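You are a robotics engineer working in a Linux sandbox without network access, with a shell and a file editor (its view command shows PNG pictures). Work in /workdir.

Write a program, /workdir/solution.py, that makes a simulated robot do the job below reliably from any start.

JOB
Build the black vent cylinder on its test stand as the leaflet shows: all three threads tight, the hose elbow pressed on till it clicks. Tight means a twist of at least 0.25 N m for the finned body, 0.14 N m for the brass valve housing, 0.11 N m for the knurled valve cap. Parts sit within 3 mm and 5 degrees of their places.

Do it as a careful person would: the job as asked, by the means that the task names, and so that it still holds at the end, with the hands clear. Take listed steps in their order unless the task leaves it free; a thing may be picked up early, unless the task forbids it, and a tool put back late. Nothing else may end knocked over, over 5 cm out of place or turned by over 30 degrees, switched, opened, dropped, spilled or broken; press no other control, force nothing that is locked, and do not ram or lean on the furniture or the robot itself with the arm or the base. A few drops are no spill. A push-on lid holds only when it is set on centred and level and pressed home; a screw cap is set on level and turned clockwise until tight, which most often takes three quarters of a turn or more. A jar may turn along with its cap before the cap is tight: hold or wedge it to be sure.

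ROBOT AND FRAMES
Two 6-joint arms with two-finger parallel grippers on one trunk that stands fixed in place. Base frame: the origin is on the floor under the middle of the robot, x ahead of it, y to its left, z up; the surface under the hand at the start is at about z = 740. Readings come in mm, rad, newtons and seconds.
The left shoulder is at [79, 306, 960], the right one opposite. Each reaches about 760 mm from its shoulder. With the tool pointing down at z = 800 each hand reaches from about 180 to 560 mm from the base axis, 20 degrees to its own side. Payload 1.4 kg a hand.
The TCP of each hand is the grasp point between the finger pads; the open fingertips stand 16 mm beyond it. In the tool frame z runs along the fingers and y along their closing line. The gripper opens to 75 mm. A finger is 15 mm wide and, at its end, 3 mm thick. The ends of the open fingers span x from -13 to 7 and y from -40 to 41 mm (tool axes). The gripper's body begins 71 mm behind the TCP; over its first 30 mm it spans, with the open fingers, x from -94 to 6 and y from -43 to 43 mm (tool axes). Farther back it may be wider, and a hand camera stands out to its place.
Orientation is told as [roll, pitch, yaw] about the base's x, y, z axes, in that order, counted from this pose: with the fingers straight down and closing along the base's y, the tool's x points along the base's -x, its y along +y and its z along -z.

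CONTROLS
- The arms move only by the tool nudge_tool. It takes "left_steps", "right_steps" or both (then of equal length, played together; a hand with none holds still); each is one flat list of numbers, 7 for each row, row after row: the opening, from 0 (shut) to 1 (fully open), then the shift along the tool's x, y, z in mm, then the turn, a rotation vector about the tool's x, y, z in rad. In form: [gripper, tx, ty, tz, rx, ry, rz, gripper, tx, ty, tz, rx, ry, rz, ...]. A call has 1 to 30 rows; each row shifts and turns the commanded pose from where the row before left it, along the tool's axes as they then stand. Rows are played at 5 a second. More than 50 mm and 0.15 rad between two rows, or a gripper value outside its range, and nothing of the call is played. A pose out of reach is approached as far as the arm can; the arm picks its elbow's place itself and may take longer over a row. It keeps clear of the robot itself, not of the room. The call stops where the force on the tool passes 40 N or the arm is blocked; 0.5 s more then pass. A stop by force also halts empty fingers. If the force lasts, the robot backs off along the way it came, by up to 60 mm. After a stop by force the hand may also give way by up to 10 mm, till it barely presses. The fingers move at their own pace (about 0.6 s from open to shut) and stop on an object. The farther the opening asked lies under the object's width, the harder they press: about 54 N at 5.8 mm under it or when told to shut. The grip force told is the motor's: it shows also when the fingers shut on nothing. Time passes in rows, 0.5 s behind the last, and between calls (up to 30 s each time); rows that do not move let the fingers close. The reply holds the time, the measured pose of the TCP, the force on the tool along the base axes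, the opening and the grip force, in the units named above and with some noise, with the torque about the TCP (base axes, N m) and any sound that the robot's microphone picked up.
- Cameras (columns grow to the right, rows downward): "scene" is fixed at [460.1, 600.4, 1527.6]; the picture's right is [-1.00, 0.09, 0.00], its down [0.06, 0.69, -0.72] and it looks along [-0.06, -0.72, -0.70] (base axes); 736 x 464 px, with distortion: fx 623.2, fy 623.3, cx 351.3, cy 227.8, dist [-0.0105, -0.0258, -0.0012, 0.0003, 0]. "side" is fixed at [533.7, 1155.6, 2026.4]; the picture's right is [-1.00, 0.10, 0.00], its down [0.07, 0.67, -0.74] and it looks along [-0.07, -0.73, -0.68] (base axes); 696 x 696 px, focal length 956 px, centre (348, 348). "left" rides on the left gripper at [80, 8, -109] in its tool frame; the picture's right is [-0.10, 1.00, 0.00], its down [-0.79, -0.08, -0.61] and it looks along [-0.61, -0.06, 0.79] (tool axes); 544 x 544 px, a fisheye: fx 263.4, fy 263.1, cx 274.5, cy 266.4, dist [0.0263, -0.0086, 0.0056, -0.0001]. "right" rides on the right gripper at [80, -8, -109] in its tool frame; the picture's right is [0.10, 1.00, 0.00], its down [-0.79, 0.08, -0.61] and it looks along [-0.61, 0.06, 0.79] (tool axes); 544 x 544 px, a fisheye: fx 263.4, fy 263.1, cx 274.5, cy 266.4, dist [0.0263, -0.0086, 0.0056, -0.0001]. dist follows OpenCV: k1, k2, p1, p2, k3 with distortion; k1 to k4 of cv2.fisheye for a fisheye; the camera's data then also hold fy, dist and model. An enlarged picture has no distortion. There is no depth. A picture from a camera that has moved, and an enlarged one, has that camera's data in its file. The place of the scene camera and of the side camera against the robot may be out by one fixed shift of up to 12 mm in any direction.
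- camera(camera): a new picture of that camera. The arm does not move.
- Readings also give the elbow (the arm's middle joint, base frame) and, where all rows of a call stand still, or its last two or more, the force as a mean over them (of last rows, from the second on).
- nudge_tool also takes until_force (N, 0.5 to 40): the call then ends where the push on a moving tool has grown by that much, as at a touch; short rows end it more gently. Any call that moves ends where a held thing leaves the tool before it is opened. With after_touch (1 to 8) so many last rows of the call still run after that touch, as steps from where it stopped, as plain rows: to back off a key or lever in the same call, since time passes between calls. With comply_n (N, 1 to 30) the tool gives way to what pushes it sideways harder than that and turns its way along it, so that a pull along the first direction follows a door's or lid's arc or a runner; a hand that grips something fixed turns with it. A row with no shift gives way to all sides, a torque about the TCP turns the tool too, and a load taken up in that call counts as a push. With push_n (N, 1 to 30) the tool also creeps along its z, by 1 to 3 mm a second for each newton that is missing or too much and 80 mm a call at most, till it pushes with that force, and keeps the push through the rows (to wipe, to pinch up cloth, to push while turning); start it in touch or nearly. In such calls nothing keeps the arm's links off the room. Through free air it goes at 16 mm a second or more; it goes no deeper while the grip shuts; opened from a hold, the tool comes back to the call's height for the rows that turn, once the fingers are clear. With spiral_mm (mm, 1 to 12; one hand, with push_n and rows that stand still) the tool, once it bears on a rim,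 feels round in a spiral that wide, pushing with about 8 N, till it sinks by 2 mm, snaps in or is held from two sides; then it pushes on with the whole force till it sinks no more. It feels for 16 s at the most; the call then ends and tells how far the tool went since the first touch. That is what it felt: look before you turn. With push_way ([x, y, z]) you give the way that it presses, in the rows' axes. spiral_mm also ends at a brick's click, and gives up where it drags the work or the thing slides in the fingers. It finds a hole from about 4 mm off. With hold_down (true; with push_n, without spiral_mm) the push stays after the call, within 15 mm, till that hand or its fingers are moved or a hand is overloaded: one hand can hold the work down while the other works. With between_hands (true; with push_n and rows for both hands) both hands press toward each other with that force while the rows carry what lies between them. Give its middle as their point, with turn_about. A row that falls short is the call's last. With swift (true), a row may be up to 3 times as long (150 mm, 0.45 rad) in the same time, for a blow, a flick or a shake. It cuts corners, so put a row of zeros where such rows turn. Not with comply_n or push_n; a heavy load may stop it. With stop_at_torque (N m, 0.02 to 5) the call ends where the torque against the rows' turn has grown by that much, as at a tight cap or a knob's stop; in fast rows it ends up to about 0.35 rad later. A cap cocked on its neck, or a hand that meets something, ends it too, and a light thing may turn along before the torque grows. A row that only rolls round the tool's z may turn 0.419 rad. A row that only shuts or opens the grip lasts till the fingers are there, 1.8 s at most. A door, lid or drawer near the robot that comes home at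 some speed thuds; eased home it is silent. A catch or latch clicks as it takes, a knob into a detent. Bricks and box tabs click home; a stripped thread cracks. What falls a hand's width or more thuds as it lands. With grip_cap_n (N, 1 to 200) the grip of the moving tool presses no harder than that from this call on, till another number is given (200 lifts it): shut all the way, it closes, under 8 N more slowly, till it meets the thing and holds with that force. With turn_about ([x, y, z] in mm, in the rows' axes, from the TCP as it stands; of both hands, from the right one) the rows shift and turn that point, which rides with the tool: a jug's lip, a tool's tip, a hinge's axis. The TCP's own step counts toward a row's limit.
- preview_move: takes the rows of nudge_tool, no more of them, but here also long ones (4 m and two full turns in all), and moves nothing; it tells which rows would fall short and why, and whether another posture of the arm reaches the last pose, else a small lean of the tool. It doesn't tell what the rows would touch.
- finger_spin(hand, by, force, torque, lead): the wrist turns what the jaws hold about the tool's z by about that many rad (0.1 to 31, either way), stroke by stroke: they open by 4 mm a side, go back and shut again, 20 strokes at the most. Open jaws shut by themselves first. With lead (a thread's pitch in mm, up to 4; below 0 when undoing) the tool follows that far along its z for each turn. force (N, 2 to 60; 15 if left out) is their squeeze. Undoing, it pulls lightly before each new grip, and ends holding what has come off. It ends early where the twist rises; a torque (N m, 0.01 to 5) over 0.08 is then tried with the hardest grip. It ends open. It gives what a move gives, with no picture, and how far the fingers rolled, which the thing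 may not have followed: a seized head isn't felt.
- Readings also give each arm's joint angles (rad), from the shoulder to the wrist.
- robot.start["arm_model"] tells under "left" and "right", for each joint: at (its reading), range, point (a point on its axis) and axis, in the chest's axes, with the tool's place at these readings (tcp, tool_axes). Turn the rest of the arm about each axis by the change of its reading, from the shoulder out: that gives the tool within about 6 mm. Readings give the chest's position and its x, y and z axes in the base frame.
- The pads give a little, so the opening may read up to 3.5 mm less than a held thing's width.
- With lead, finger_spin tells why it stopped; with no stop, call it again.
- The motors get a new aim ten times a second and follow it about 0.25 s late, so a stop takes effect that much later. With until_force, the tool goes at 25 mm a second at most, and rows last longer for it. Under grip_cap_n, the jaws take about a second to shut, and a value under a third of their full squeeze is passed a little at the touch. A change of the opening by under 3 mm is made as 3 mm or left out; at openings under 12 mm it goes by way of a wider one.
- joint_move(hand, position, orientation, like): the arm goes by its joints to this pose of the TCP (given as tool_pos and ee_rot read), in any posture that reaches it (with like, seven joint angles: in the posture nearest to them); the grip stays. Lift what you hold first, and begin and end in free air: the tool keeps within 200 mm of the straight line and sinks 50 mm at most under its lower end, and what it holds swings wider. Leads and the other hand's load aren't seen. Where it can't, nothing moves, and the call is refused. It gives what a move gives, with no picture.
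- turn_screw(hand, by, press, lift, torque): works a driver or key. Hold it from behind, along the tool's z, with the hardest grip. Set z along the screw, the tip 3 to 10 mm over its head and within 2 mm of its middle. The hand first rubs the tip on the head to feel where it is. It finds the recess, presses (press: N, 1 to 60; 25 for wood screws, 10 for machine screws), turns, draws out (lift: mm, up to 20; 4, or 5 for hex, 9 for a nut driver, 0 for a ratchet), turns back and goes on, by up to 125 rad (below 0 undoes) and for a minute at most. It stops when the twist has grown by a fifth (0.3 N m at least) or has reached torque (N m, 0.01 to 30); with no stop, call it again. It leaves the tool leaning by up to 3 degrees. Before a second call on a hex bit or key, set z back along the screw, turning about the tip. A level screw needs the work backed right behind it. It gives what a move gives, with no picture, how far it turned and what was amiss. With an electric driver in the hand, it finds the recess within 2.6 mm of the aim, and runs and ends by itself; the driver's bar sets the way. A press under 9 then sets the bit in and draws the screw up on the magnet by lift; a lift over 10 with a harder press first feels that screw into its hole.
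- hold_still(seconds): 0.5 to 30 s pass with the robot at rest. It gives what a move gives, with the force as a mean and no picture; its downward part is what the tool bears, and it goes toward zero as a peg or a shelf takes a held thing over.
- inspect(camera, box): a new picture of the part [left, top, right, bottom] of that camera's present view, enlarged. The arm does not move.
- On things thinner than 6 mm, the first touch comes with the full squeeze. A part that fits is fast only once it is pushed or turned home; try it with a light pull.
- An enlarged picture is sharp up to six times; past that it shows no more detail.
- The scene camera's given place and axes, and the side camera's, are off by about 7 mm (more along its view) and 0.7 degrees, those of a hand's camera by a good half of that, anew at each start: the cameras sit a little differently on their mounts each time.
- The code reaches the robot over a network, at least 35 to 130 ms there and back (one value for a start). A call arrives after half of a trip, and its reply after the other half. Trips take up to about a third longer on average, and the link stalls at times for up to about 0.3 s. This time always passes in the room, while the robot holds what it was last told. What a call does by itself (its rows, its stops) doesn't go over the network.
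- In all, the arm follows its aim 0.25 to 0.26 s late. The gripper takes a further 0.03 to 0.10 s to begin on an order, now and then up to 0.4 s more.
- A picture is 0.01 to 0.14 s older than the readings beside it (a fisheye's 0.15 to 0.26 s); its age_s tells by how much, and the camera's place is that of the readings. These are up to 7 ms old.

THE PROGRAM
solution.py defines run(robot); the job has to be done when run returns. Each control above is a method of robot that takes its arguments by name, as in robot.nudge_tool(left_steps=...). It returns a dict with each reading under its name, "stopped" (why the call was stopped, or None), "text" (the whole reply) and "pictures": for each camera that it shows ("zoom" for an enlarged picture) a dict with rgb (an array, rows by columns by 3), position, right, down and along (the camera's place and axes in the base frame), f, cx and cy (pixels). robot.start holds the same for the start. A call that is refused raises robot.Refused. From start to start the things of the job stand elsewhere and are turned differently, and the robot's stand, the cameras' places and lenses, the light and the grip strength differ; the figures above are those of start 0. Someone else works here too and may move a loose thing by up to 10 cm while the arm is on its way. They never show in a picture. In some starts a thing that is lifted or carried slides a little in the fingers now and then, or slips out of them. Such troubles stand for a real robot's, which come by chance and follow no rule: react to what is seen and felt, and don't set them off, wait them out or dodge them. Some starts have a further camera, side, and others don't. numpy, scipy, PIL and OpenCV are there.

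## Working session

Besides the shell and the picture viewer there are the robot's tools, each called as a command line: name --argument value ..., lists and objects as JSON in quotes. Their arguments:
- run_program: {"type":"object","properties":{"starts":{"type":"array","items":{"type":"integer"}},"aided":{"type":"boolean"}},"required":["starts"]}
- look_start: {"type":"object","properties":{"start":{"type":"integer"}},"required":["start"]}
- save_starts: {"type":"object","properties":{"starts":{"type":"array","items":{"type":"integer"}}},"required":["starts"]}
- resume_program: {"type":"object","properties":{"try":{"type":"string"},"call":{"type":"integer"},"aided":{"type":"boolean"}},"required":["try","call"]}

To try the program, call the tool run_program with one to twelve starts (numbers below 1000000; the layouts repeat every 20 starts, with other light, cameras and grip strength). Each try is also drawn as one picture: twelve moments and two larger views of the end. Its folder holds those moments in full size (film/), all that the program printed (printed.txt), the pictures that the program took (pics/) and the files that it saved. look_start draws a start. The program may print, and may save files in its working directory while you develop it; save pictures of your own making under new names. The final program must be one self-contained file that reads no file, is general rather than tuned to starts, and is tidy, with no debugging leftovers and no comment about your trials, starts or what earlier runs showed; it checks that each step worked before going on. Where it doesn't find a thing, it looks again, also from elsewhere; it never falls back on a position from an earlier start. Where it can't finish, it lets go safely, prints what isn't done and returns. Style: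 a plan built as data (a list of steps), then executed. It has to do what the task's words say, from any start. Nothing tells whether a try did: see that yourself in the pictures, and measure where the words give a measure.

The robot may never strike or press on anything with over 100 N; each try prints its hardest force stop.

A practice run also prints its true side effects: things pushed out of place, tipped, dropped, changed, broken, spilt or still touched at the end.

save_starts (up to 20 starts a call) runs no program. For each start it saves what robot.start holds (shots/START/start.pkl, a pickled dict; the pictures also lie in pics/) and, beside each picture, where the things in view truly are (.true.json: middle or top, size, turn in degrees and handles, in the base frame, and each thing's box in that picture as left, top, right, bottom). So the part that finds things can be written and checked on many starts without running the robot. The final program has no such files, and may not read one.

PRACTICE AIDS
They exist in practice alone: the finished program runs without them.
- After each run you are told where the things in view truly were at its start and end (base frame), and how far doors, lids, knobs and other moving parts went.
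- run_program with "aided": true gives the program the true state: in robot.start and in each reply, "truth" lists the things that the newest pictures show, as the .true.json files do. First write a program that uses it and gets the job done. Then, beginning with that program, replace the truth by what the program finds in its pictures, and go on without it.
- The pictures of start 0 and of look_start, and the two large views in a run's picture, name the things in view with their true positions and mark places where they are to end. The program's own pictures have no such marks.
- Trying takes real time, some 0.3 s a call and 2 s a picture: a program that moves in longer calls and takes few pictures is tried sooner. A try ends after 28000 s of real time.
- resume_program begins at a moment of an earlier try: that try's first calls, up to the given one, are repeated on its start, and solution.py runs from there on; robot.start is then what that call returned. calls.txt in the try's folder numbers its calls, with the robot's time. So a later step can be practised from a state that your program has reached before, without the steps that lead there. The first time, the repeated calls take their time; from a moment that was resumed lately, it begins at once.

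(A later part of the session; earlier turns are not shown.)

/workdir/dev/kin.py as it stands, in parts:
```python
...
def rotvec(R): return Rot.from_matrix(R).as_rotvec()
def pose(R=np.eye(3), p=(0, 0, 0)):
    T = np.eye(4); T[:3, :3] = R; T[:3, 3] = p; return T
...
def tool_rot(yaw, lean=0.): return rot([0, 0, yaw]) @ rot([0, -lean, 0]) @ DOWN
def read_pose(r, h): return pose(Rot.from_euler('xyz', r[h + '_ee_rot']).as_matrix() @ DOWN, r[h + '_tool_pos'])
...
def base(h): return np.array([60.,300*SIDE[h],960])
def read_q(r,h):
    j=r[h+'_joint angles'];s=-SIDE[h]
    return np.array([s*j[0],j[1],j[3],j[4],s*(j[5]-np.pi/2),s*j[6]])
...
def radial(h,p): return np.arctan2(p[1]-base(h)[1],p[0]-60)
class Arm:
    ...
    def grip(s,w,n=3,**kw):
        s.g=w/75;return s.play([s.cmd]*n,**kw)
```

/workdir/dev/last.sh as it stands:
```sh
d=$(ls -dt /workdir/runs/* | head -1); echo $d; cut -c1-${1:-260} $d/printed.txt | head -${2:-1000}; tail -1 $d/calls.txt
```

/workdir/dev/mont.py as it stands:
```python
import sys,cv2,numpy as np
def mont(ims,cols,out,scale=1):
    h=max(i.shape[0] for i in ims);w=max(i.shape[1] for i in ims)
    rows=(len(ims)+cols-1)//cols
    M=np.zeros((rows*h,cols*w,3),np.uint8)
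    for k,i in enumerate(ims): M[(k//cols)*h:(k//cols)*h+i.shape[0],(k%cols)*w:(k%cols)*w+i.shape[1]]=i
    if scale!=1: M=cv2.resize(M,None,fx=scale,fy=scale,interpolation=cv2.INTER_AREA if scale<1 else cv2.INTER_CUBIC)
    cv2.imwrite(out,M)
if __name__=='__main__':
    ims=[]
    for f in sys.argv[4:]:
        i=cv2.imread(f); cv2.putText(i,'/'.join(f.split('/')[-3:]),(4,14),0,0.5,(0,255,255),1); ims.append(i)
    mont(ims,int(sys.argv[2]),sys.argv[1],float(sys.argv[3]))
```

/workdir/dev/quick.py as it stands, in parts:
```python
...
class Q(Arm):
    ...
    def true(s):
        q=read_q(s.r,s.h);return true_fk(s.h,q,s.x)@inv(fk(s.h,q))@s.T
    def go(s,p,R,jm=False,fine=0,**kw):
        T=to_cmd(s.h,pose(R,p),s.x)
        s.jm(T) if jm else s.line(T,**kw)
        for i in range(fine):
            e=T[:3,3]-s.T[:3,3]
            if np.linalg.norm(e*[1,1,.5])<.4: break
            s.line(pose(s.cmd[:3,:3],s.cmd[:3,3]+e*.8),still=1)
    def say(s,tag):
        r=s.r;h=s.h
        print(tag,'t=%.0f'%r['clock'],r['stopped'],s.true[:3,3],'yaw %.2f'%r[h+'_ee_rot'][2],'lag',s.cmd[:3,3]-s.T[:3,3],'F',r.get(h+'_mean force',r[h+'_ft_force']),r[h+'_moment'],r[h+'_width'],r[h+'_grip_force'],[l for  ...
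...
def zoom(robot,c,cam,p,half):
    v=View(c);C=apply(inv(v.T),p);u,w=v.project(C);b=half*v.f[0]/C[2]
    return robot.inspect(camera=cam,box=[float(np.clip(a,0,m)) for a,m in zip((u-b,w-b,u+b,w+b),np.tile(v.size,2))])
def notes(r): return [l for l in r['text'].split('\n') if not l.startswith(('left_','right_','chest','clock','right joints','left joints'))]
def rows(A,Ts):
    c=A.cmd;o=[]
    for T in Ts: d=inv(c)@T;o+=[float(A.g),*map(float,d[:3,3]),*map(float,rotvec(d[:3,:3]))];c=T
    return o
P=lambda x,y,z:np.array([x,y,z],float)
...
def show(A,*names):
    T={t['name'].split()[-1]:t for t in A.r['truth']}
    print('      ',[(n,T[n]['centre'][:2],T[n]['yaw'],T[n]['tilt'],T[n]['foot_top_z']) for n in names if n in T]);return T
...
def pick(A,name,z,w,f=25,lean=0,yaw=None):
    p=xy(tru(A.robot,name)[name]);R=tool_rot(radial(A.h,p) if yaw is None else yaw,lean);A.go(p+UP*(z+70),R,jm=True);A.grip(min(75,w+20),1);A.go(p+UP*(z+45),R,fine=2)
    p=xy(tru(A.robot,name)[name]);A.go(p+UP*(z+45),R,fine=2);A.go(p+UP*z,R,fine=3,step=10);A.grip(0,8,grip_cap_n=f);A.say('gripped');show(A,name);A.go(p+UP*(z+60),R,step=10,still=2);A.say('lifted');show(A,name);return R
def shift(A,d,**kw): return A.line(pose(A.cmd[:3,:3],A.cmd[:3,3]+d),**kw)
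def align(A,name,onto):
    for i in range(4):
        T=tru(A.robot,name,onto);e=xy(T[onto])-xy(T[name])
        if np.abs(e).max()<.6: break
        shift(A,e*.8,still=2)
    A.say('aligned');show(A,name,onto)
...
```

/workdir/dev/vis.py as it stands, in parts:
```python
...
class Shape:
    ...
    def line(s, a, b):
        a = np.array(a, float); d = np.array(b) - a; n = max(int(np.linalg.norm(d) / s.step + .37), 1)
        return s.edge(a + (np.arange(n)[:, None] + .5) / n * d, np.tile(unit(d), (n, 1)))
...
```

View /workdir/tmp/a.png

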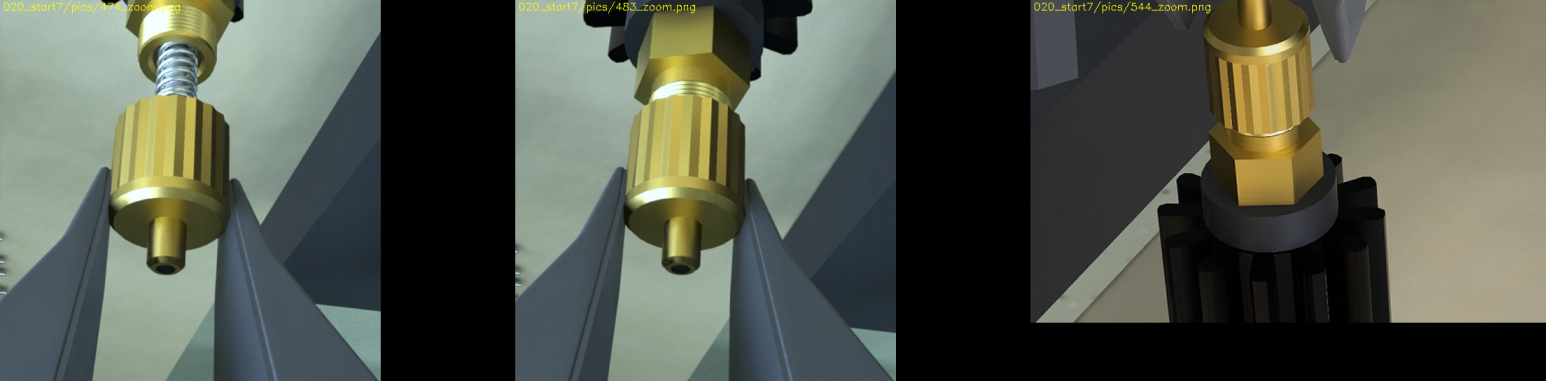

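```bash
cd /workdir; cat > solution.py <<'E'
import sys;sys.path.insert(0,'/workdir/dev')
from quick import *
def run(robot):
    A=Q(robot,'left',7);B=Q(robot,'right',7);sc=robot.camera(camera='scene')['pictures']['scene'];sd=robot.camera(camera='side')['pictures']['side']
    st=P(301.3,57.3,0);y=radial('left',st);yb=radial('right',st);u=P(np.cos(yb),np.sin(yb),0)
    shift(B,UP*40);B.go(P(330,-250,1000),tool_rot(0,.4),jm=True)
    B.go(st+UP*830-u*70,tool_rot(yb,1.05),jm=True);B.go(st+UP*813-u*50,tool_rot(yb,1.15),fine=2)
    for z in (809,804,799,794):
        B.grip(75);B.go(st+UP*z-u*10,tool_rot(yb,1.22),step=10,fine=1);B.say('at %d'%z);B.grip(0,4,grip_cap_n=200);B.say('hold');show(B,'body');print(np.degrees(np.arccos(-B.true[2,2])))
    zoom(robot,sc,'scene',st+UP*800-u*70,130);zoom(robot,sd,'side',st+UP*800-u*70,130)
    B.grip(75);B.go(st+UP*804-u*10,tool_rot(yb,1.22),step=10,fine=1);B.grip(0,4)
    p=st+UP*991;A.go(p+UP*40,tool_rot(y+.3,.3),jm=True);A.grip(42);A.go(p,tool_rot(y+.3,.3),fine=2);off=A.cmd[:3,3]-A.T[:3,3];A.grip(0,4,grip_cap_n=200)
    for k in range(1,13):
        A.go(p+off,tool_rot(y+.3-.05*k,.3),still=3)
        print(k,A.r['left_ee_rot'][2],A.r['left_moment'][2],A.r['right_ee_rot'][2],A.r['right_moment'][2],A.r['left_width'],notes(A.r),[t['yaw'] for t in A.r['truth'] if t['name'][-4:] in ('body','sing',' cap','eeve')])
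    A.grip(42);shift(A,UP*40);B.grip(75);B.go(st+UP*830-u*70,tool_rot(yb,1.05));A.go(P(330,250,1020),tool_rot(0,.4),jm=True);B.go(P(300,-250,930),tool_rot(0),jm=True)
    A=B;y=yb
    pick(A,'elbow',762,16,60,lean=.3,yaw=np.radians(-15))
    A.go(P(330,-250,990),tool_rot(0,.3),jm=True);A.go(st+UP*1040,tool_rot(y,.45),jm=True);A.go(st+UP*1028,tool_rot(y,.33),fine=2,step=8);align(A,'elbow','cap')
    robot.inspect(camera='right',box=[210,170,350,310])
    for k in range(12): shift(A,-UP*5,step=2,still=2);A.say('down');show(A,'elbow')
E
```

```text
(no output)
```

resume_program --try "020_start7" --call 482 --aided true

```text
start 7: the program ran to its end; ended at 872 s after 92 calls; force stops 0; side effects: vent barb is still touched; picture: runs/021_start7/film.png
truly, at the start (base frame, mm): vent test stand middle [344.0, 128.0, 770.0], turned -169.0 degrees; vent sleeve middle [301.0, 334.0, 776.0], turned -4.0 degrees; sealing washer middle [511.0, 436.0, 764.0], turned 178.0 degrees; valve poppet middle [562.0, 93.0, 753.0], turned 1.0 degrees; valve spring middle [528.0, -76.0, 751.0], turned -49.0 degrees; finned body middle [439.0, 256.0, 801.0], turned -79.0 degrees; brass valve housing middle [454.0, 149.0, 759.0], turned 175.0 degrees; knurled valve cap middle [560.0, -163.0, 757.0], turned -164.0 degrees; hose elbow middle [462.0, -227.0, 751.0], turned 165.0 degrees; washer rest middle [511.0, 436.0, 753.0], turned -92.0 degrees; valve parts board middle [445.0, -105.0, 753.0], turned -90.0 degrees; vent leaflet middle [729.0, 143.0, 873.0], turned -84.0 degrees
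truly, at the end (base frame, mm): vent test stand middle [302.0, 58.0, 770.0], turned 174.0 degrees; vent sleeve middle [302.0, 58.0, 797.0], turned 61.0 degrees; sealing washer middle [303.0, 58.0, 820.0], turned -101.0 degrees; valve poppet middle [305.0, 60.0, 972.0], turned -79.0 degrees; valve spring middle [304.0, 60.0, 976.0], turned -76.0 degrees; finned body middle [303.0, 59.0, 884.0], turned 78.0 degrees; brass valve housing middle [304.0, 60.0, 954.0], turned 53.0 degrees; knurled valve cap middle [305.0, 61.0, 985.0], turned -143.0 degrees; hose elbow middle [300.0, 54.0, 1003.0], turned -124.0 degrees; valve parts board middle [445.0, -105.0, 753.0], turned -90.0 degrees; washer rest middle [510.0, 435.0, 753.0], turned -91.0 degrees
ned t=852 None [ 305.    58.4 1028.2] yaw 0.93 lag [ 0.3 -0.5 -0.7] F [-1.52, -1.75, -1.86] [0.01, -0.04, -0.01] 14.5 58.7 []
       [('elbow', [298.0, 50.0], -124.0, 2, [1004.0, 1028.0]), ('cap', [302.0, 57.0], -143.0, 0, [967.0, 1002.0])]
down t=854 None [ 305.5   58.2 1024. ] yaw 0.93 lag [-0.2 -0.4 -1.5] F [1.87, 3.79, 3.67] [-0.05, -0.05, -0.01] 14.5 58.8 []
       [('elbow', [298.0, 50.0], -124.0, 1, [1000.0, 1024.0])]
down t=856 None [ 304.2   58.  1022.6] yaw 0.93 lag [ 1.1 -0.2 -5.1] F [2.65, 4.34, 5.4] [-0.09, 0.0, 0.0] 14.5 58.5 []
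       [('elbow', [297.0, 50.0], -124.0, 2, [999.0, 1023.0])]
down t=857 None [ 303.9   58.1 1016.5] yaw 0.93 lag [ 1.4 -0.4 -4. ] F [2.17, 3.32, 4.74] [-0.13, 0.11, -0.01] 14.5 58.7 []
       [('elbow', [297.0, 50.0], -124.0, 2, [992.0, 1017.0])]
down t=859 None [ 304.1   57.7 1016.4] yaw 0.93 lag [ 1.2 -0.  -8.9] F [0.63, 1.75, 5.47] [-0.15, 0.1, -0.02] 14.5 58.9 []
       [('elbow', [297.0, 50.0], -124.0, 3, [992.0, 1017.0])]
down t=860 None [ 303.9   57.8 1016.2] yaw 0.93 lag [  1.4  -0.1 -13.8] F [0.33, 0.41, 6.25] [-0.2, 0.11, -0.02] 14.5 59.1 []
       [('elbow', [297.0, 50.0], -124.0, 3, [992.0, 1017.0])]
down t=862 None [ 303.8   57.8 1015.4] yaw 0.93 lag [  1.5  -0.1 -18. ] F [0.84, 2.38, 8.58] [-0.16, 0.09, -0.01] 14.5 59.2 []
       [('elbow', [297.0, 50.0], -124.0, 3, [991.0, 1016.0])]
down t=864 None [ 303.3   58.  1015. ] yaw 0.93 lag [  2.   -0.4 -22.6] F [0.42, 0.9, 10.47] [-0.16, 0.05, -0.02] 14.5 59.0 []
       [('elbow', [297.0, 50.0], -124.0, 4, [991.0, 1016.0])]
down t=865 None [ 303.3   57.9 1014.5] yaw 0.93 lag [  1.9  -0.2 -27.1] F [0.56, 1.53, 12.56] [-0.22, 0.08, -0.02] 14.5 58.8 []
       [('elbow', [297.0, 50.0], -124.0, 5, [991.0, 1016.0])]
down t=867 None [ 304.1   57.8 1014.3] yaw 0.93 lag [  1.1  -0.2 -32. ] F [-0.02, 0.9, 13.33] [-0.23, 0.13, -0.02] 14.5 58.9 []
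       [('elbow', [298.0, 50.0], -124.0, 5, [990.0, 1016.0])]
down t=868 None [ 305.8   60.4 1014.4] yaw 0.93 lag [ -0.5  -2.8 -37.1] F [0.08, 1.06, 15.06] [-0.21, 0.13, -0.01] 14.5 59.0 []
       [('elbow', [300.0, 53.0], -124.0, 6, [990.0, 1017.0])]
down t=870 None [ 306.1   60.8 1014.3] yaw 0.93 lag [ -0.8  -3.2 -42. ] F [-0.23, 0.4, 15.85] [-0.25, 0.15, -0.03] 14.5 59.3 []
       [('elbow', [300.0, 53.0], -124.0, 6, [990.0, 1017.0])]
down t=872 None [ 306.    60.8 1014. ] yaw 0.93 lag [ -0.7  -3.2 -46.7] F [-0.92, -0.68, 16.52] [-0.28, 0.17, -0.01] 14.5 58.8 []
       [('elbow', [300.0, 54.0], -124.0, 7, [990.0, 1017.0])]
```

```bash
cd /workdir; sh dev/last.sh 200 42;python3 dev/mont.py tmp/a.png 3 .8 $(ls runs/021_start7/pics/*zoom*.png | tail -3)
```

```text
/workdir/runs/021_start7
at 809 t=775 None [296.2  49.8 810.9] yaw 0.80 lag [ 0.7  0.8 -1.6] F [-0.1, -1.3, 1.4] [0.0, -0.03, -0.01] 74.8 0.0 []
hold t=777 None [295.   50.2 810.3] yaw 0.80 lag [ 1.9  0.4 -1. ] F [-0.68, -1.88, 1.6] [0.14, 0.03, 0.07] 53.6 58.9 []
       [('body', [302.0, 57.0], 84.0, 0, [822.0, 945.0])]
70.03135656802566
at 804 t=780 None [295.3  48.7 802.9] yaw 0.80 lag [ 0.8  0.1 -0.2] F [-0.8, 0.0, 0.9] [-0.02, 0.02, -0.01] 74.5 0.1 []
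hold t=781 None [295.2  48.7 802.9] yaw 0.80 lag [ 0.8  0.1 -0.2] F [-0.12, 0.22, 0.28] [-0.03, 0.03, -0.05] 53.1 59.3 []
       [('body', [302.0, 57.0], 84.0, 0, [822.0, 945.0])]
69.9139041154118
at 799 t=785 None [295.5  49.1 798.3] yaw 0.80 lag [1.1 0.9 0.3] F [-0.7, -1.2, 1.3] [-0.01, 0.01, -0.04] 75.0 0.2 []
hold t=786 None [295.9  49.2 798.5] yaw 0.80 lag [0.6 0.8 0.2] F [-1.04, -0.68, 0.86] [0.08, -0.05, -0.05] 53.1 58.5 []
       [('body', [302.0, 57.0], 84.0, 0, [822.0, 945.0])]
69.9065805991134
at 794 t=789 None [295.3  48.4 793.7] yaw 0.81 lag [ 0.7  1.3 -0.3] F [-0.6, -1.0, 0.9] [-0.03, 0.02, 0.0] 75.0 0.0 []
hold t=791 None [294.9  48.6 793.7] yaw 0.81 lag [ 1.1  1.1 -0.3] F [-0.48, -0.67, 1.86] [-0.14, 0.18, -0.01] 53.1 58.8 []
       [('body', [302.0, 57.0], 84.0, 0, [822.0, 945.0])]
69.73355836001568
1 -0.522 0.17 0.803 -0.04 24.8 [] [61.0, 84.0, 58.0, -124.0]
2 -0.564 0.16 0.803 -0.08 24.8 [] [61.0, 84.0, 58.0, -127.0]
3 -0.613 0.22 0.8 -0.06 24.8 [] [61.0, 84.0, 58.0, -129.0]
4 -0.661 0.21 0.8 -0.12 24.8 [] [61.0, 84.0, 58.0, -132.0]
5 -0.71 0.23 0.801 -0.13 24.8 [] [61.0, 84.0, 58.0, -135.0]
6 -0.756 0.27 0.8 -0.14 24.8 [] [61.0, 84.0, 58.0, -138.0]
7 -0.787 0.5 0.798 -0.31 24.8 [] [61.0, 82.0, 56.0, -140.0]
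8 -0.819 0.52 0.792 -0.37 24.8 [] [61.0, 80.0, 54.0, -141.0]
9 -0.857 0.66 0.787 -0.44 24.8 [] [61.0, 79.0, 53.0, -143.0]
10 -0.913 0.6 0.786 -0.45 24.8 [] [61.0, 79.0, 53.0, -143.0]
11 -0.972 0.53 0.787 -0.34 24.8 [] [61.0, 78.0, 53.0, -143.0]
12 -1.028 0.43 0.788 -0.31 24.8 [] [61.0, 78.0, 53.0, -143.0]
gripped t=841 None [ 470.2 -229.4  761.4] yaw -0.31 lag [-1.5 -0.7 -2.9] F [-0.59, -0.09, 1.05] [0.01, 0.02, 0.0] 14.5 58.7 []
       [('elbow', [462.0, -226.0], 165.0, 1, [740.0, 763.0])]
lifted t=844 None [ 467.7 -229.4  818.1] yaw -0.30 lag [1.9 0.4 3.9] F [1.41, -0.17, -2.39] [0.01, -0.03, 0.02] 14.5 58.8 []
       [('elbow', [459.0, -226.0], 165.0, 1, [797.0, 820.0])]
aligned t=852 None [ 305.    58.4 1028.2] yaw 0.93 lag [ 0.3 -0.5 -0.7] F [-1.52, -1.75, -1.86] [0.01, -0.04, -0.01] 14.5 58.7 []
       [('elbow', [298.0, 50.0], -124.0, 2, [1004.0, 1028.0]), ('cap', [302.0, 57.0], -143.0, 0, [967.0, 1002.0])]
down t=854 None [ 305.5   58.2 1024. ] yaw 0.93 lag [-0.2 -0.4 -1.5] F [1.87, 3.79, 3.67] [-0.05, -0.05, -0.01] 14.5 58.8 []
       [('elbow', [298.0, 50.0], -124.0, 1, [1000.0, 1024.0])]
down t=856 None [ 304.2   58.  1022.6] yaw 0.93 lag [ 1.1 -0.2 -5.1] F [2.65, 4.34, 5.4] [-0.09, 0.0, 0.0] 14.5 58.5 []
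       [('elbow', [297.0, 50.0], -124.0, 2, [999.0, 1023.0])]
down t=857 None [ 303.9   58.1 1016.5] yaw 0.93 lag [ 1.4 -0.4 -4. ] F [2.17, 3.32, 4.74] [-0.13, 0.11, -0.01] 14.5 58.7 []
       [('elbow', [297.0, 50.0], -124.0, 2, [992.0, 1017.0])]
down t=859 None [ 304.1   57.7 1016.4] yaw 0.93 lag [ 1.2 -0.  -8.9] F [0.63, 1.75, 5.47] [-0.15, 0.1, -0.02] 14.5 58.9 []
       [('elbow', [297.0, 50.0], -124.0, 3, [992.0, 1017.0])]
574 871.5 s nudge_tool
```

View /workdir/tmp/a.png

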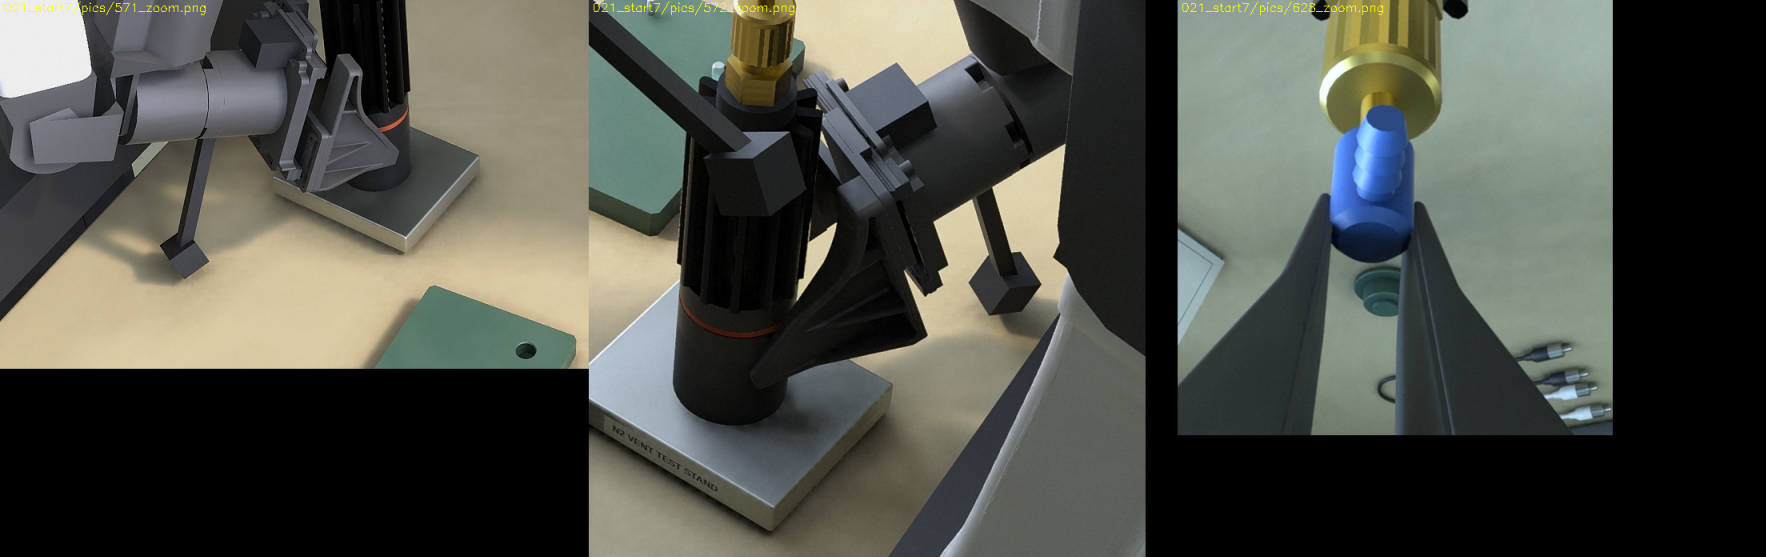

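```bash
cd /workdir; cat >> dev/quick.py <<'E'
def jac(h,q):
    T,Pj,Aj=fk(h,q,True);return np.c_[np.cross(Aj,T[:3,3]-Pj)/1000,Aj].T
E
cat > solution.py <<'E'
import sys;sys.path.insert(0,'/workdir/dev')
from quick import *
np.set_printoptions(precision=3)
def run(robot):
    A=Q(robot,'right',7);A.g=0;sc=robot.camera(camera='scene')['pictures']['scene'];st=P(301.3,57.3,0)
    A.jm(A.T);shift(A,-UP*16,step=3,still=2);A.say('down');show(A,'elbow')
    T0=pose(A.cmd[:3,:3],[*A.cmd[:2,3],A.T[2,3]]);q0=ik('right',T0);K=np.array([80,80,80,10,10,10.])
    for f in (4,8,12,16,20,24,28,32,0):
        qc=q0+jac('right',q0).T@[0,0,-f,0,0,0]/K
        A.line(fk('right',qc),step=4,still=3);A.say('f %d'%f);show(A,'elbow','cap');q=read_q(A.r,'right')
        print('   dq',qc-q,'tau',-jac('right',q).T@np.r_[A.r['right_ft_force'],A.r['right_moment']],A.r['right_ee_rot'])
    print(A.r['text'])
    zoom(robot,sc,'scene',st+UP*990,40)
    qc=q0+jac('right',q0).T@[0,0,5,0,0,0]/K;A.line(fk('right',qc),step=4,still=3);A.say('pull');show(A,'elbow','cap')
E
tail -16 runs/021_start7/calls.txt | head -6
```

```text
559 850.9 s camera
560 852.1 s nudge_tool
561 852.2 s camera
562 852.3 s inspect
563 853.9 s nudge_tool
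564 855.5 s nudge_tool
```

resume_program --try "021_start7" --call 562 --aided true

```text
start 7: the program ran to its end; ended at 880 s after 14 calls; force stops 0; side effects: vent barb is still touched; picture: runs/022_start7/film.png
truly, at the start (base frame, mm): vent test stand middle [344.0, 128.0, 770.0], turned -169.0 degrees; vent sleeve middle [301.0, 334.0, 776.0], turned -4.0 degrees; sealing washer middle [511.0, 436.0, 764.0], turned 178.0 degrees; valve poppet middle [562.0, 93.0, 753.0], turned 1.0 degrees; valve spring middle [528.0, -76.0, 751.0], turned -49.0 degrees; finned body middle [439.0, 256.0, 801.0], turned -79.0 degrees; brass valve housing middle [454.0, 149.0, 759.0], turned 175.0 degrees; knurled valve cap middle [560.0, -163.0, 757.0], turned -164.0 degrees; hose elbow middle [462.0, -227.0, 751.0], turned 165.0 degrees; washer rest middle [511.0, 436.0, 753.0], turned -92.0 degrees; valve parts board middle [445.0, -105.0, 753.0], turned -90.0 degrees; vent leaflet middle [729.0, 143.0, 873.0], turned -84.0 degrees
truly, at the end (base frame, mm): vent test stand middle [302.0, 58.0, 770.0], turned 174.0 degrees; vent sleeve middle [302.0, 57.0, 796.0], turned 61.0 degrees; sealing washer middle [302.0, 56.0, 820.0], turned -101.0 degrees; finned body middle [302.0, 57.0, 883.0], turned 79.0 degrees; brass valve housing middle [302.0, 57.0, 954.0], turned 53.0 degrees; knurled valve cap middle [302.0, 57.0, 984.0], turned -143.0 degrees; hose elbow middle [297.0, 50.0, 1003.0], turned -124.0 degrees; valve parts board middle [445.0, -105.0, 753.0], turned -90.0 degrees; washer rest middle [510.0, 435.0, 753.0], turned -91.0 degrees
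63.816] F [0.16, 0.17, 20.83] [-0.14, 0.04, 0.01] 14.5 59.5 ['heard: snap']
       [('elbow', [297.0, 50.0], -124.0, 1, [991.0, 1015.0]), ('cap', [302.0, 57.0], -143.0, 0, [967.0, 1002.0])]
   dq [-0.003  0.114  0.077  0.082 -0.001 -0.002] tau [ 0.325  8.29   5.501  0.587 -0.187  0.062] [-0.002, -0.313, 0.934]
f 28 t=869 None [ 300.881   56.563 1008.316] yaw 0.94 lag [-20.159 -33.162 -72.532] F [0.5, 0.83, 25.0] [-0.19, 0.04, -0.01] 14.5 59.4 []
       [('elbow', [297.0, 50.0], -124.0, 0, [991.0, 1015.0]), ('cap', [302.0, 57.0], -143.0, 0, [967.0, 1002.0])]
   dq [-0.005  0.136  0.082  0.103 -0.001 -0.002] tau [-0.113  9.839  6.846  1.047 -0.043  0.002] [-0.002, -0.312, 0.936]
f 32 t=871 None [ 301.911   56.427 1004.134] yaw 0.94 lag [-25.31  -39.048 -77.951] F [-0.1, 1.45, 27.17] [-0.11, -0.03, 0.01] 14.5 59.2 []
       [('elbow', [297.0, 50.0], -124.0, 0, [991.0, 1015.0]), ('cap', [302.0, 57.0], -143.0, 0, [967.0, 1002.0])]
   dq [-0.003  0.148  0.093  0.12   0.001  0.   ] tau [-0.287 10.927  7.329  0.895  0.014  0.008] [-0.002, -0.302, 0.935]
f 0 t=878 None [ 304.377   58.609 1014.791] yaw 0.93 lag [ 0.5 -0.5  1.7] F [-2.75, -2.8, -3.5] [0.02, -0.1, -0.04] 14.5 58.6 []
       [('elbow', [297.0, 50.0], -124.0, 0, [992.0, 1015.0]), ('cap', [302.0, 57.0], -143.0, 0, [967.0, 1002.0])]
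   dq [ 0.     0.001 -0.008  0.005  0.005 -0.003] tau [-0.321 -0.76  -1.297 -0.979  0.058 -0.043] [0.002, -0.34, 0.928]
clock: 877.6
left_tool_pos: [331.8, 249.2, 1016.2]
left_ee_rot: [-0.002, -0.328, -0.012]
left_ft_force: [0.3, -0.6, -0.3]
left_mean force: [0.96, -0.42, 0.46]
left_moment: [-0.02, 0.03, -0.02]
left_width: 41.9
left_grip_force: 0.0
left_joint angles: [0.192, -0.108, 0.0, 1.778, 1.148, 1.627, 0.169]
left_elbow: [50.9, 302.1, 1221.9]
right_tool_pos: [304.4, 60.2, 1022.4]
right_ee_rot: [0.002, -0.34, 0.928]
right_ft_force: [-2.9, -2.8, -2.6]
right_mean force: [-2.75, -2.8, -3.5]
right_moment: [0.02, -0.1, -0.04]
right_width: 14.5
right_grip_force: 58.6
right_joint angles: [0.976, 0.543, 0.0, 0.955, 1.304, 1.585, 0.044]
right_elbow: [148.0, -170.9, 1186.1]
right joints allow a turn about the tool's z of: [2.094, -2.094]
chest position: [0.0, -0.2, 959.9]
chest axes: [[1.0, 0.0, 0.0], [0.0, 1.0, 0.0], [0.0, 0.0, 1.0]]
pull t=880 None [ 304.514   58.697 1015.593] yaw 0.93 lag [ 3.572  3.901 17.604] F [1.81, 2.92, -2.81] [-0.03, -0.04, 0.01] 14.5 58.3 []
       [('elbow', [297.0, 50.0], -124.0, 0, [992.0, 1015.0]), ('cap', [302.0, 57.0], -143.0, 0, [967.0, 1002.0])]
```

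```bash
cd /workdir; sh dev/last.sh 200 22
```

```text
/workdir/runs/022_start7
down t=855 None [ 304.066   58.001 1016.47 ] yaw 0.93 lag [ 0.8  0.1 -4.3] F [1.36, 2.85, 4.08] [-0.14, 0.12, 0.0] 14.5 59.2 []
       [('elbow', [297.0, 50.0], -124.0, 2, [992.0, 1017.0])]
f 4 t=857 None [ 303.688   57.991 1015.787] yaw 0.93 lag [ -1.62   -3.918 -12.195] F [-1.17, -1.0, 3.01] [-0.03, 0.01, 0.01] 14.5 58.7 []
       [('elbow', [297.0, 50.0], -124.0, 2, [992.0, 1016.0]), ('cap', [302.0, 57.0], -143.0, 0, [967.0, 1002.0])]
   dq [-0.001  0.026  0.003  0.023  0.001 -0.   ] tau [ 0.043  1.666  0.855 -0.178 -0.028  0.021] [-0.003, -0.342, 0.933]
f 8 t=859 None [ 303.467   58.02  1014.879] yaw 0.93 lag [ -4.475  -8.284 -23.757] F [0.21, 0.18, 7.43] [-0.13, 0.07, -0.01] 14.5 59.2 []
       [('elbow', [297.0, 50.0], -124.0, 1, [992.0, 1016.0]), ('cap', [302.0, 57.0], -143.0, 0, [967.0, 1002.0])]
   dq [-0.003  0.045  0.017  0.034 -0.001 -0.   ] tau [-0.39   2.657  1.907  0.314  0.127 -0.043] [-0.005, -0.339, 0.934]
f 12 t=861 None [ 303.208   57.903 1014.094] yaw 0.94 lag [ -7.451 -12.877 -34.972] F [-2.18, -2.64, 9.2] [-0.08, -0.02, 0.0] 14.5 58.9 []
       [('elbow', [297.0, 50.0], -124.0, 1, [992.0, 1016.0]), ('cap', [302.0, 57.0], -143.0, 0, [967.0, 1002.0])]
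   dq [-0.003  0.058  0.039  0.044  0.     0.002] tau [-0.028  3.69   1.844 -0.448 -0.056  0.025] [-0.004, -0.332, 0.936]
f 16 t=863 None [ 303.4     57.376 1013.609] yaw 0.93 lag [-11.133 -17.373 -46.027] F [0.87, 2.13, 16.3] [-0.14, 0.06, -0.03] 14.5 59.1 []
       [('elbow', [297.0, 50.0], -124.0, 1, [992.0, 1016.0]), ('cap', [302.0, 57.0], -143.0, 0, [967.0, 1002.0])]
   dq [-0.001  0.077  0.054  0.058 -0.    -0.   ] tau [-0.168  6.309  4.441  0.756  0.024 -0.037] [-0.003, -0.33, 0.934]
f 20 t=865 None [ 302.9     57.411 1012.707] yaw 0.94 lag [-14.305 -22.651 -56.212] F [0.11, 0.29, 18.57] [-0.09, 0.07, 0.0] 14.5 58.8 []
       [('elbow', [297.0, 50.0], -124.0, 1, [992.0, 1016.0]), ('cap', [302.0, 57.0], -143.0, 0, [967.0, 1002.0])]
   dq [-0.003  0.095  0.07   0.068  0.    -0.   ] tau [ 0.024  7.664  5.039  0.519 -0.017  0.004] [-0.002, -0.324, 0.935]
f 24 t=867 None [ 301.554   56.858 1009.722] yaw 0.93 lag [-16.852 -27.689 -63.816] F [0.16, 0.17, 20.83] [-0.14, 0.04, 0.01] 14.5 59.5 ['heard: snap']
       [('elbow', [297.0, 50.0], -124.0, 1, [991.0, 1015.0]), ('cap', [302.0, 57.0], -143.0, 0, [967.0, 1002.0])]
   dq [-0.003  0.114  0.077  0.082 -0.001 -0.002] tau [ 0.325  8.29   5.501  0.587 -0.187  0.062] [-0.002, -0.313, 0.934]
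f 28 t=869 None [ 300.881   56.563 1008.316] yaw 0.94 lag [-20.159 -33.162 -72.532] F [0.5, 0.83, 25.0] [-0.19, 0.04, -0.01] 14.5 59.4 []
       [('elbow', [297.0, 50.0], -124.0, 0, [991.0, 1015.0]), ('cap', [302.0, 57.0], -143.0, 0, [967.0, 1002.0])]
576 879.9 s nudge_tool
```

```bash
cd /workdir; cat > dev/top.py <<'E'
import json,glob,cv2,numpy as np,sys
sys.path.insert(0,'dev')
from mont import mont
def things(s):
    T={}
    for f in glob.glob(f'shots/{s}/pics/*.true.json'):
        for t in json.load(open(f))['things']: T[t['name'].split()[-1]]=t
    return T
if __name__=='__main__':
  ims=[];k=.29
  for s in range(20):
    im=np.full((265,400,3),255,np.uint8);px=lambda x,y:(int(200-y*k),int(262-x*k))
    for y in (300,-300):
        for r in (450,600): cv2.circle(im,px(60,y),int(r*k),(210,210,210),1)
    T=things(s)
    for n,t in T.items():
        a=np.radians(t['yaw']);R=np.array([[np.cos(a),-np.sin(a)],[np.sin(a),np.cos(a)]]);c=np.array(t['centre'][:2])
        P=[px(*(c+R@(np.array(t['size'][:2])/2*d))) for d in ([1,1],[1,-1],[-1,-1],[-1,1])]
        cv2.polylines(im,[np.array(P)],True,(0,0,255) if n=='stand' else (0,140,0) if n in('board','leaflet') else (0,0,0),1)
        if n not in('rest','board','leaflet','stand'): cv2.putText(im,n[:2],px(c[0]+20,c[1]-20),0,.4,(200,0,0),1)
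    cv2.putText(im,str(s)+' '+','.join(n for n in 'stand sleeve washer body housing poppet spring cap elbow board leaflet'.split() if n not in T),(3,255),0,.5,(0,0,0),1);cv2.rectangle(im,(0,0),(399,264),0,1);ims.append(im)
  mont(ims,4,'tmp/a.png')
E
python3 dev/top.py
```

```text
Traceback (most recent call last):
  File "/workdir/dev/top.py", line 17, in <module>
    a=np.radians(t['yaw']);R=np.array([[np.cos(a),-np.sin(a)],[np.sin(a),np.cos(a)]]);c=np.array(t['centre'][:2])
                 ~^^^^^^^
KeyError: 'yaw'
```

View /workdir/tmp/a.png

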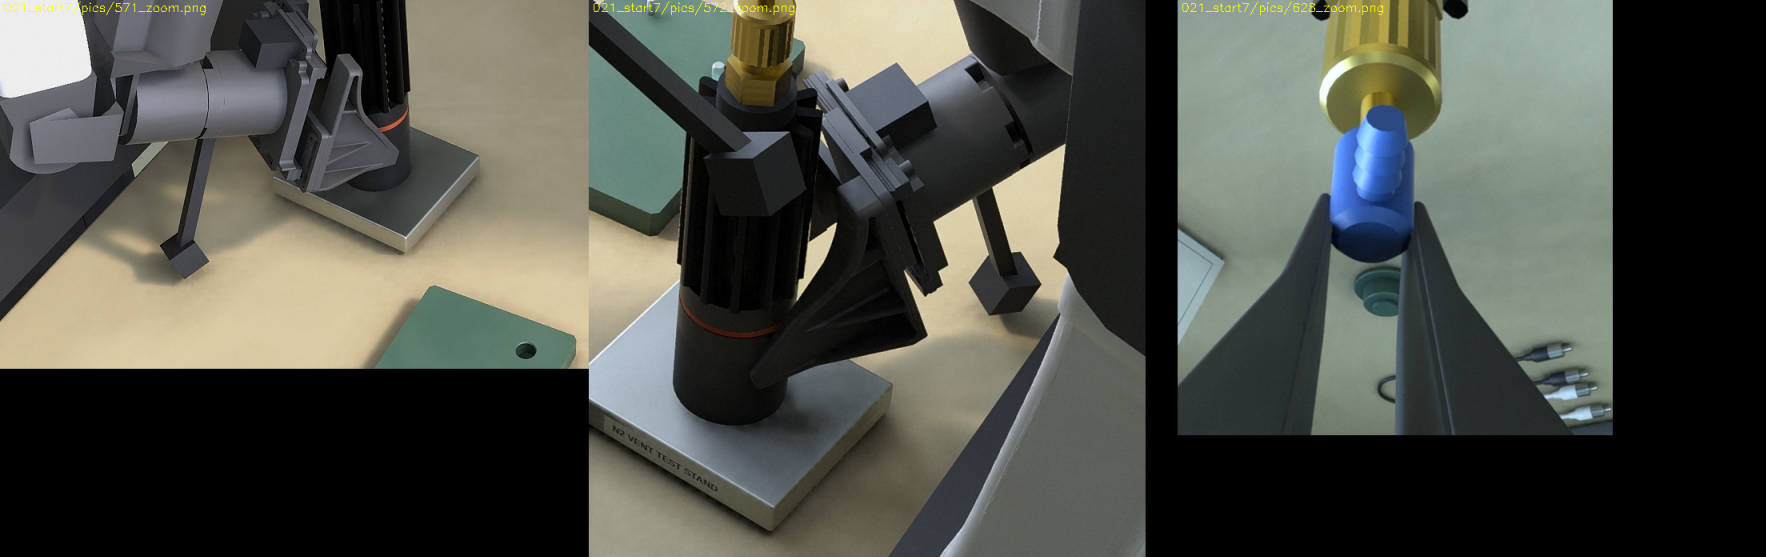

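```bash
cd /workdir; sed -i "s/\['things'\]: T\[t\['name'\].split()\[-1\]\]=t/['things']:\n            if 'yaw' in t: T[t['name'].split()[-1]]=t\n            elif __name__=='__main__': print(s,t)/" dev/top.py; python3 dev/top.py | cut -c1-200 | head
```

```text
2 {'name': 'black coax lead', 'centre': [585.0, 424.0, 743.0], 'corners': [[491.0, 397.0, 747.0], [651.0, 393.0, 742.0], [647.0, 452.0, 742.0], [491.0, 453.0, 747.0]], 'top_z': 747.0, 'box': [318, 234
2 {'name': 'white coax lead', 'centre': [585.0, 514.0, 743.0], 'corners': [[491.0, 487.0, 747.0], [651.0, 483.0, 742.0], [647.0, 542.0, 742.0], [491.0, 543.0, 747.0]], 'top_z': 747.0, 'box': [299, 213
2 {'name': 'black coax lead', 'centre': [585.0, 424.0, 743.0], 'corners': [[491.0, 397.0, 747.0], [651.0, 393.0, 742.0], [647.0, 452.0, 742.0], [491.0, 453.0, 747.0]], 'top_z': 747.0}
2 {'name': 'white coax lead', 'centre': [585.0, 514.0, 743.0], 'corners': [[491.0, 487.0, 747.0], [651.0, 483.0, 742.0], [647.0, 542.0, 742.0], [491.0, 543.0, 747.0]], 'top_z': 747.0}
2 {'name': 'black coax lead', 'centre': [585.0, 424.0, 743.0], 'corners': [[491.0, 397.0, 747.0], [651.0, 393.0, 742.0], [647.0, 452.0, 742.0], [491.0, 453.0, 747.0]], 'top_z': 747.0, 'box': [488, 291
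2 {'name': 'white coax lead', 'centre': [585.0, 514.0, 743.0], 'corners': [[491.0, 487.0, 747.0], [651.0, 483.0, 742.0], [647.0, 542.0, 742.0], [491.0, 543.0, 747.0]], 'top_z': 747.0, 'box': [506, 292
2 {'name': 'black coax lead', 'centre': [585.0, 424.0, 743.0], 'corners': [[491.0, 397.0, 747.0], [651.0, 393.0, 742.0], [647.0, 452.0, 742.0], [491.0, 453.0, 747.0]], 'top_z': 747.0, 'box': [276, 279
2 {'name': 'white coax lead', 'centre': [585.0, 514.0, 743.0], 'corners': [[491.0, 487.0, 747.0], [651.0, 483.0, 742.0], [647.0, 542.0, 742.0], [491.0, 543.0, 747.0]], 'top_z': 747.0, 'box': [319, 279
16 {'name': 'black coax lead', 'centre': [585.0, 524.0, 743.0], 'corners': [[491.0, 497.0, 747.0], [651.0, 493.0, 742.0], [648.0, 552.0, 742.0], [491.0, 553.0, 747.0]], 'top_z': 747.0, 'box': [259, 16
16 {'name': 'black coax lead', 'centre': [585.0, 524.0, 743.0], 'corners': [[491.0, 497.0, 747.0], [651.0, 493.0, 742.0], [648.0, 552.0, 742.0], [491.0, 553.0, 747.0]], 'top_z': 747.0, 'box': [536, 20
```

View /workdir/tmp/a.png

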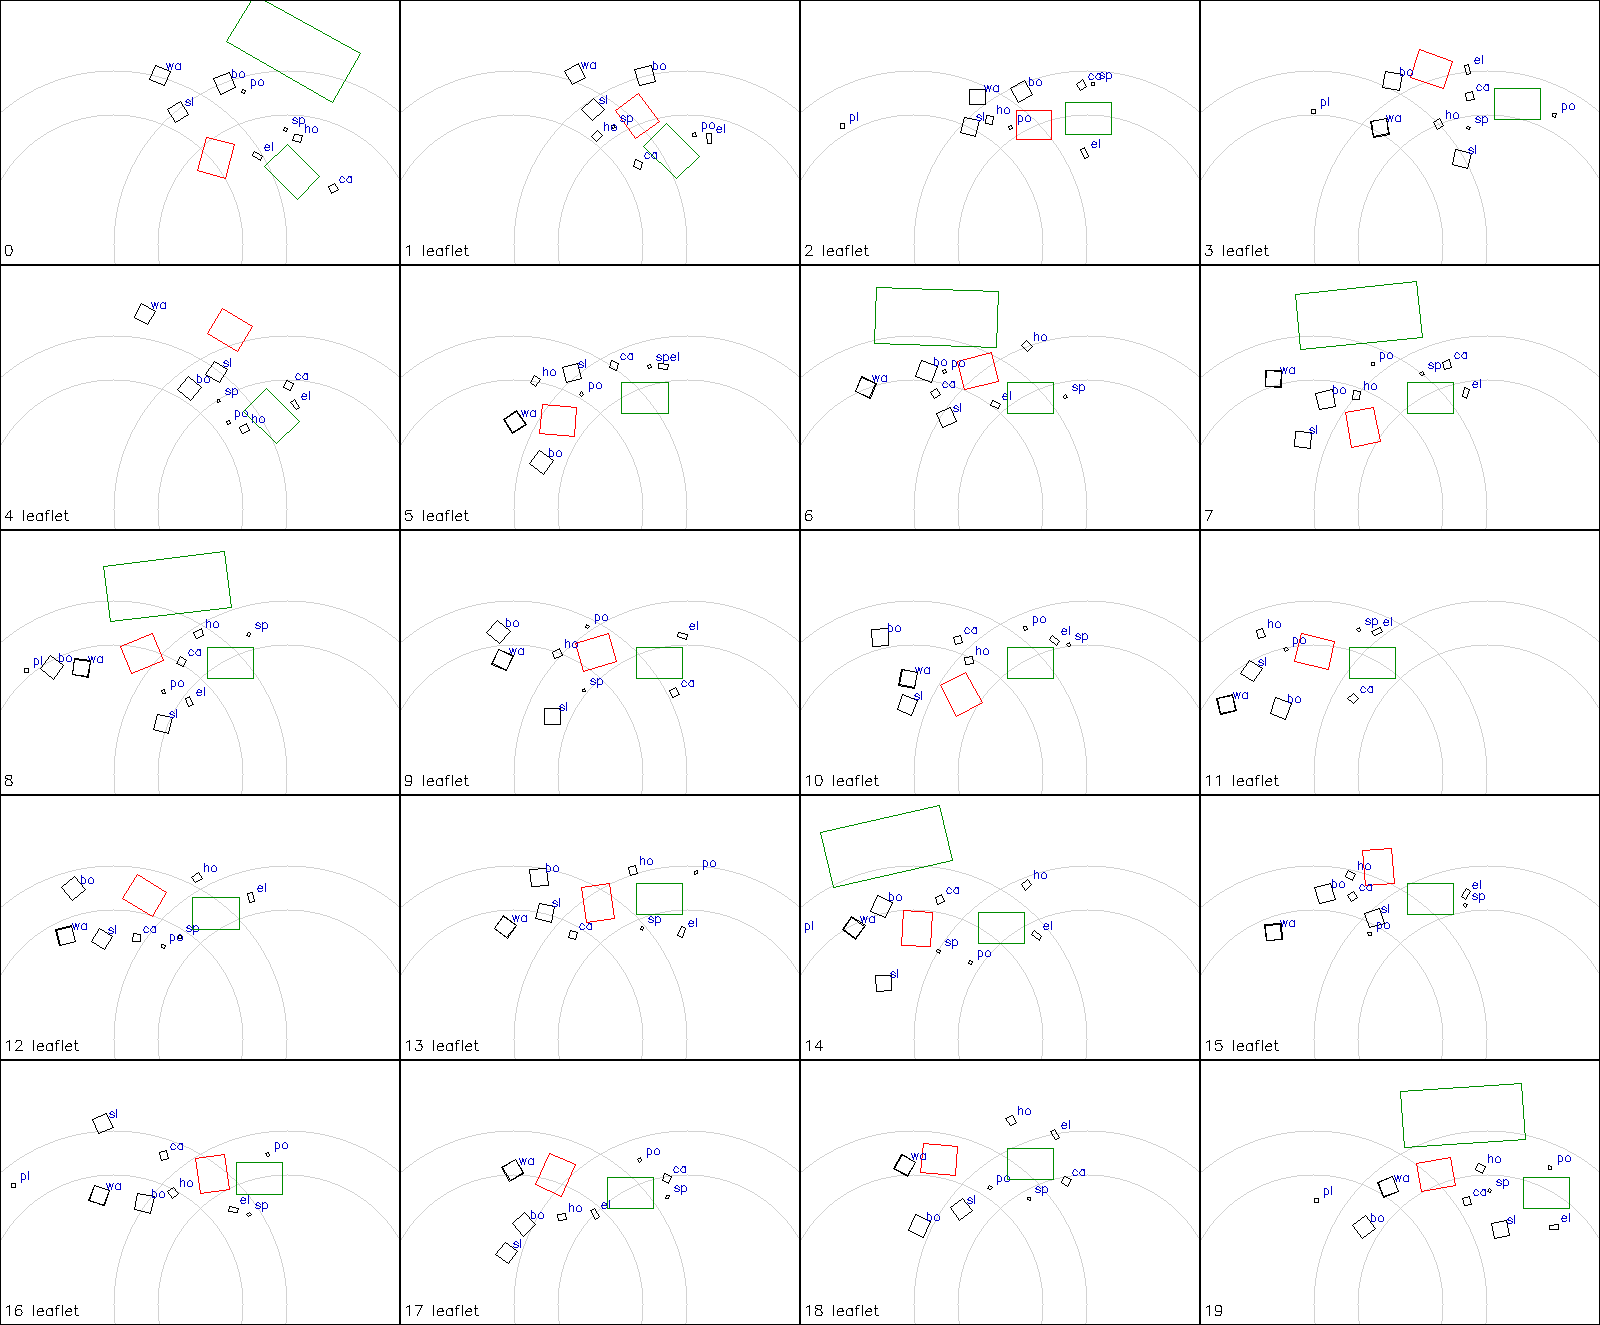

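```bash
cd /workdir; cat > solution.py <<'E'
import sys;sys.path.insert(0,'/workdir/dev')
from quick import *
def run(robot):
    rng=np.random.default_rng(0);L=[]
    A={h:Arm(robot,h) for h in SIDE};q0={}
    for h,a in A.items():
        a.jm(pose(tool_rot(0,.6),base(h)+([430,0,40] if h=='left' else [470,0,-60])));q0[h]=ik(h,a.cmd)
    d=np.zeros(6);v=np.ones(6)
    for k in range(150):
        v=np.where((rng.random(6)<.15)|(d*v>.05),-v,v);d=d+v*rng.random(6)*(.004 if k<60 else .015)
        kw={}
        for h,a in A.items():
            T=fk(h,q0[h]+d);kw[h+'_steps']=rows(a,[T]*(1 if k<120 else 4));a.cmd=T
        r=robot.nudge_tool(**kw);L.append(({h:q0[h]+d for h in A},r))
    pickle.dump(L,open('fr.pkl','wb'))
E
cat > dev/t8.py <<'E'
import sys,glob;sys.path.insert(0,'/workdir/dev')
from quick import *
from mont import mont
def fine_q(r,h):
    q=read_q(r,h);T=fk(h,q);M=read_pose(r,h);w=np.r_[[1/.00006]*3,[1/.0007]*3]
    A=np.vstack([jac(h,q)*w[:,None],np.eye(6)/.0003]);b=np.r_[np.r_[(M[:3,3]-T[:3,3])/1000,rotvec(M[:3,:3]@T[:3,:3].T)]*w,np.zeros(6)]
    x=np.linalg.lstsq(A,b,rcond=None);return q+x[0],x[1][0]
ims=[]
for f in sorted(glob.glob('runs/023*/fr.pkl')):
    L=pickle.load(open(f,'rb'))
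    for h in SIDE:
        qc=np.array([l[0][h] for l in L]);o=[fine_q(l[1],h) for l in L];q=np.array([a[0] for a in o]);print(f,h,np.mean([a[1] for a in o]),np.std([l[1]['chest position'] for l in L],0))
        for j in range(6):
            im=np.full((160,300,3),255,np.uint8);cv2.line(im,(0,80),(300,80),0);cv2.line(im,(150,0),(150,160),0)
            for k in range(1,len(q)): cv2.circle(im,(int(150+(q[k,j]-q[k-1,j])*9000),int(80-(qc[k,j]-q[k,j])*5000)),2,(255,0,0) if k<60 else (0,0,255) if k<120 else (0,160,0),-1)
            ims.append(im)
mont(ims,6,'tmp/a.png')
E
```

```text
(no output)
```

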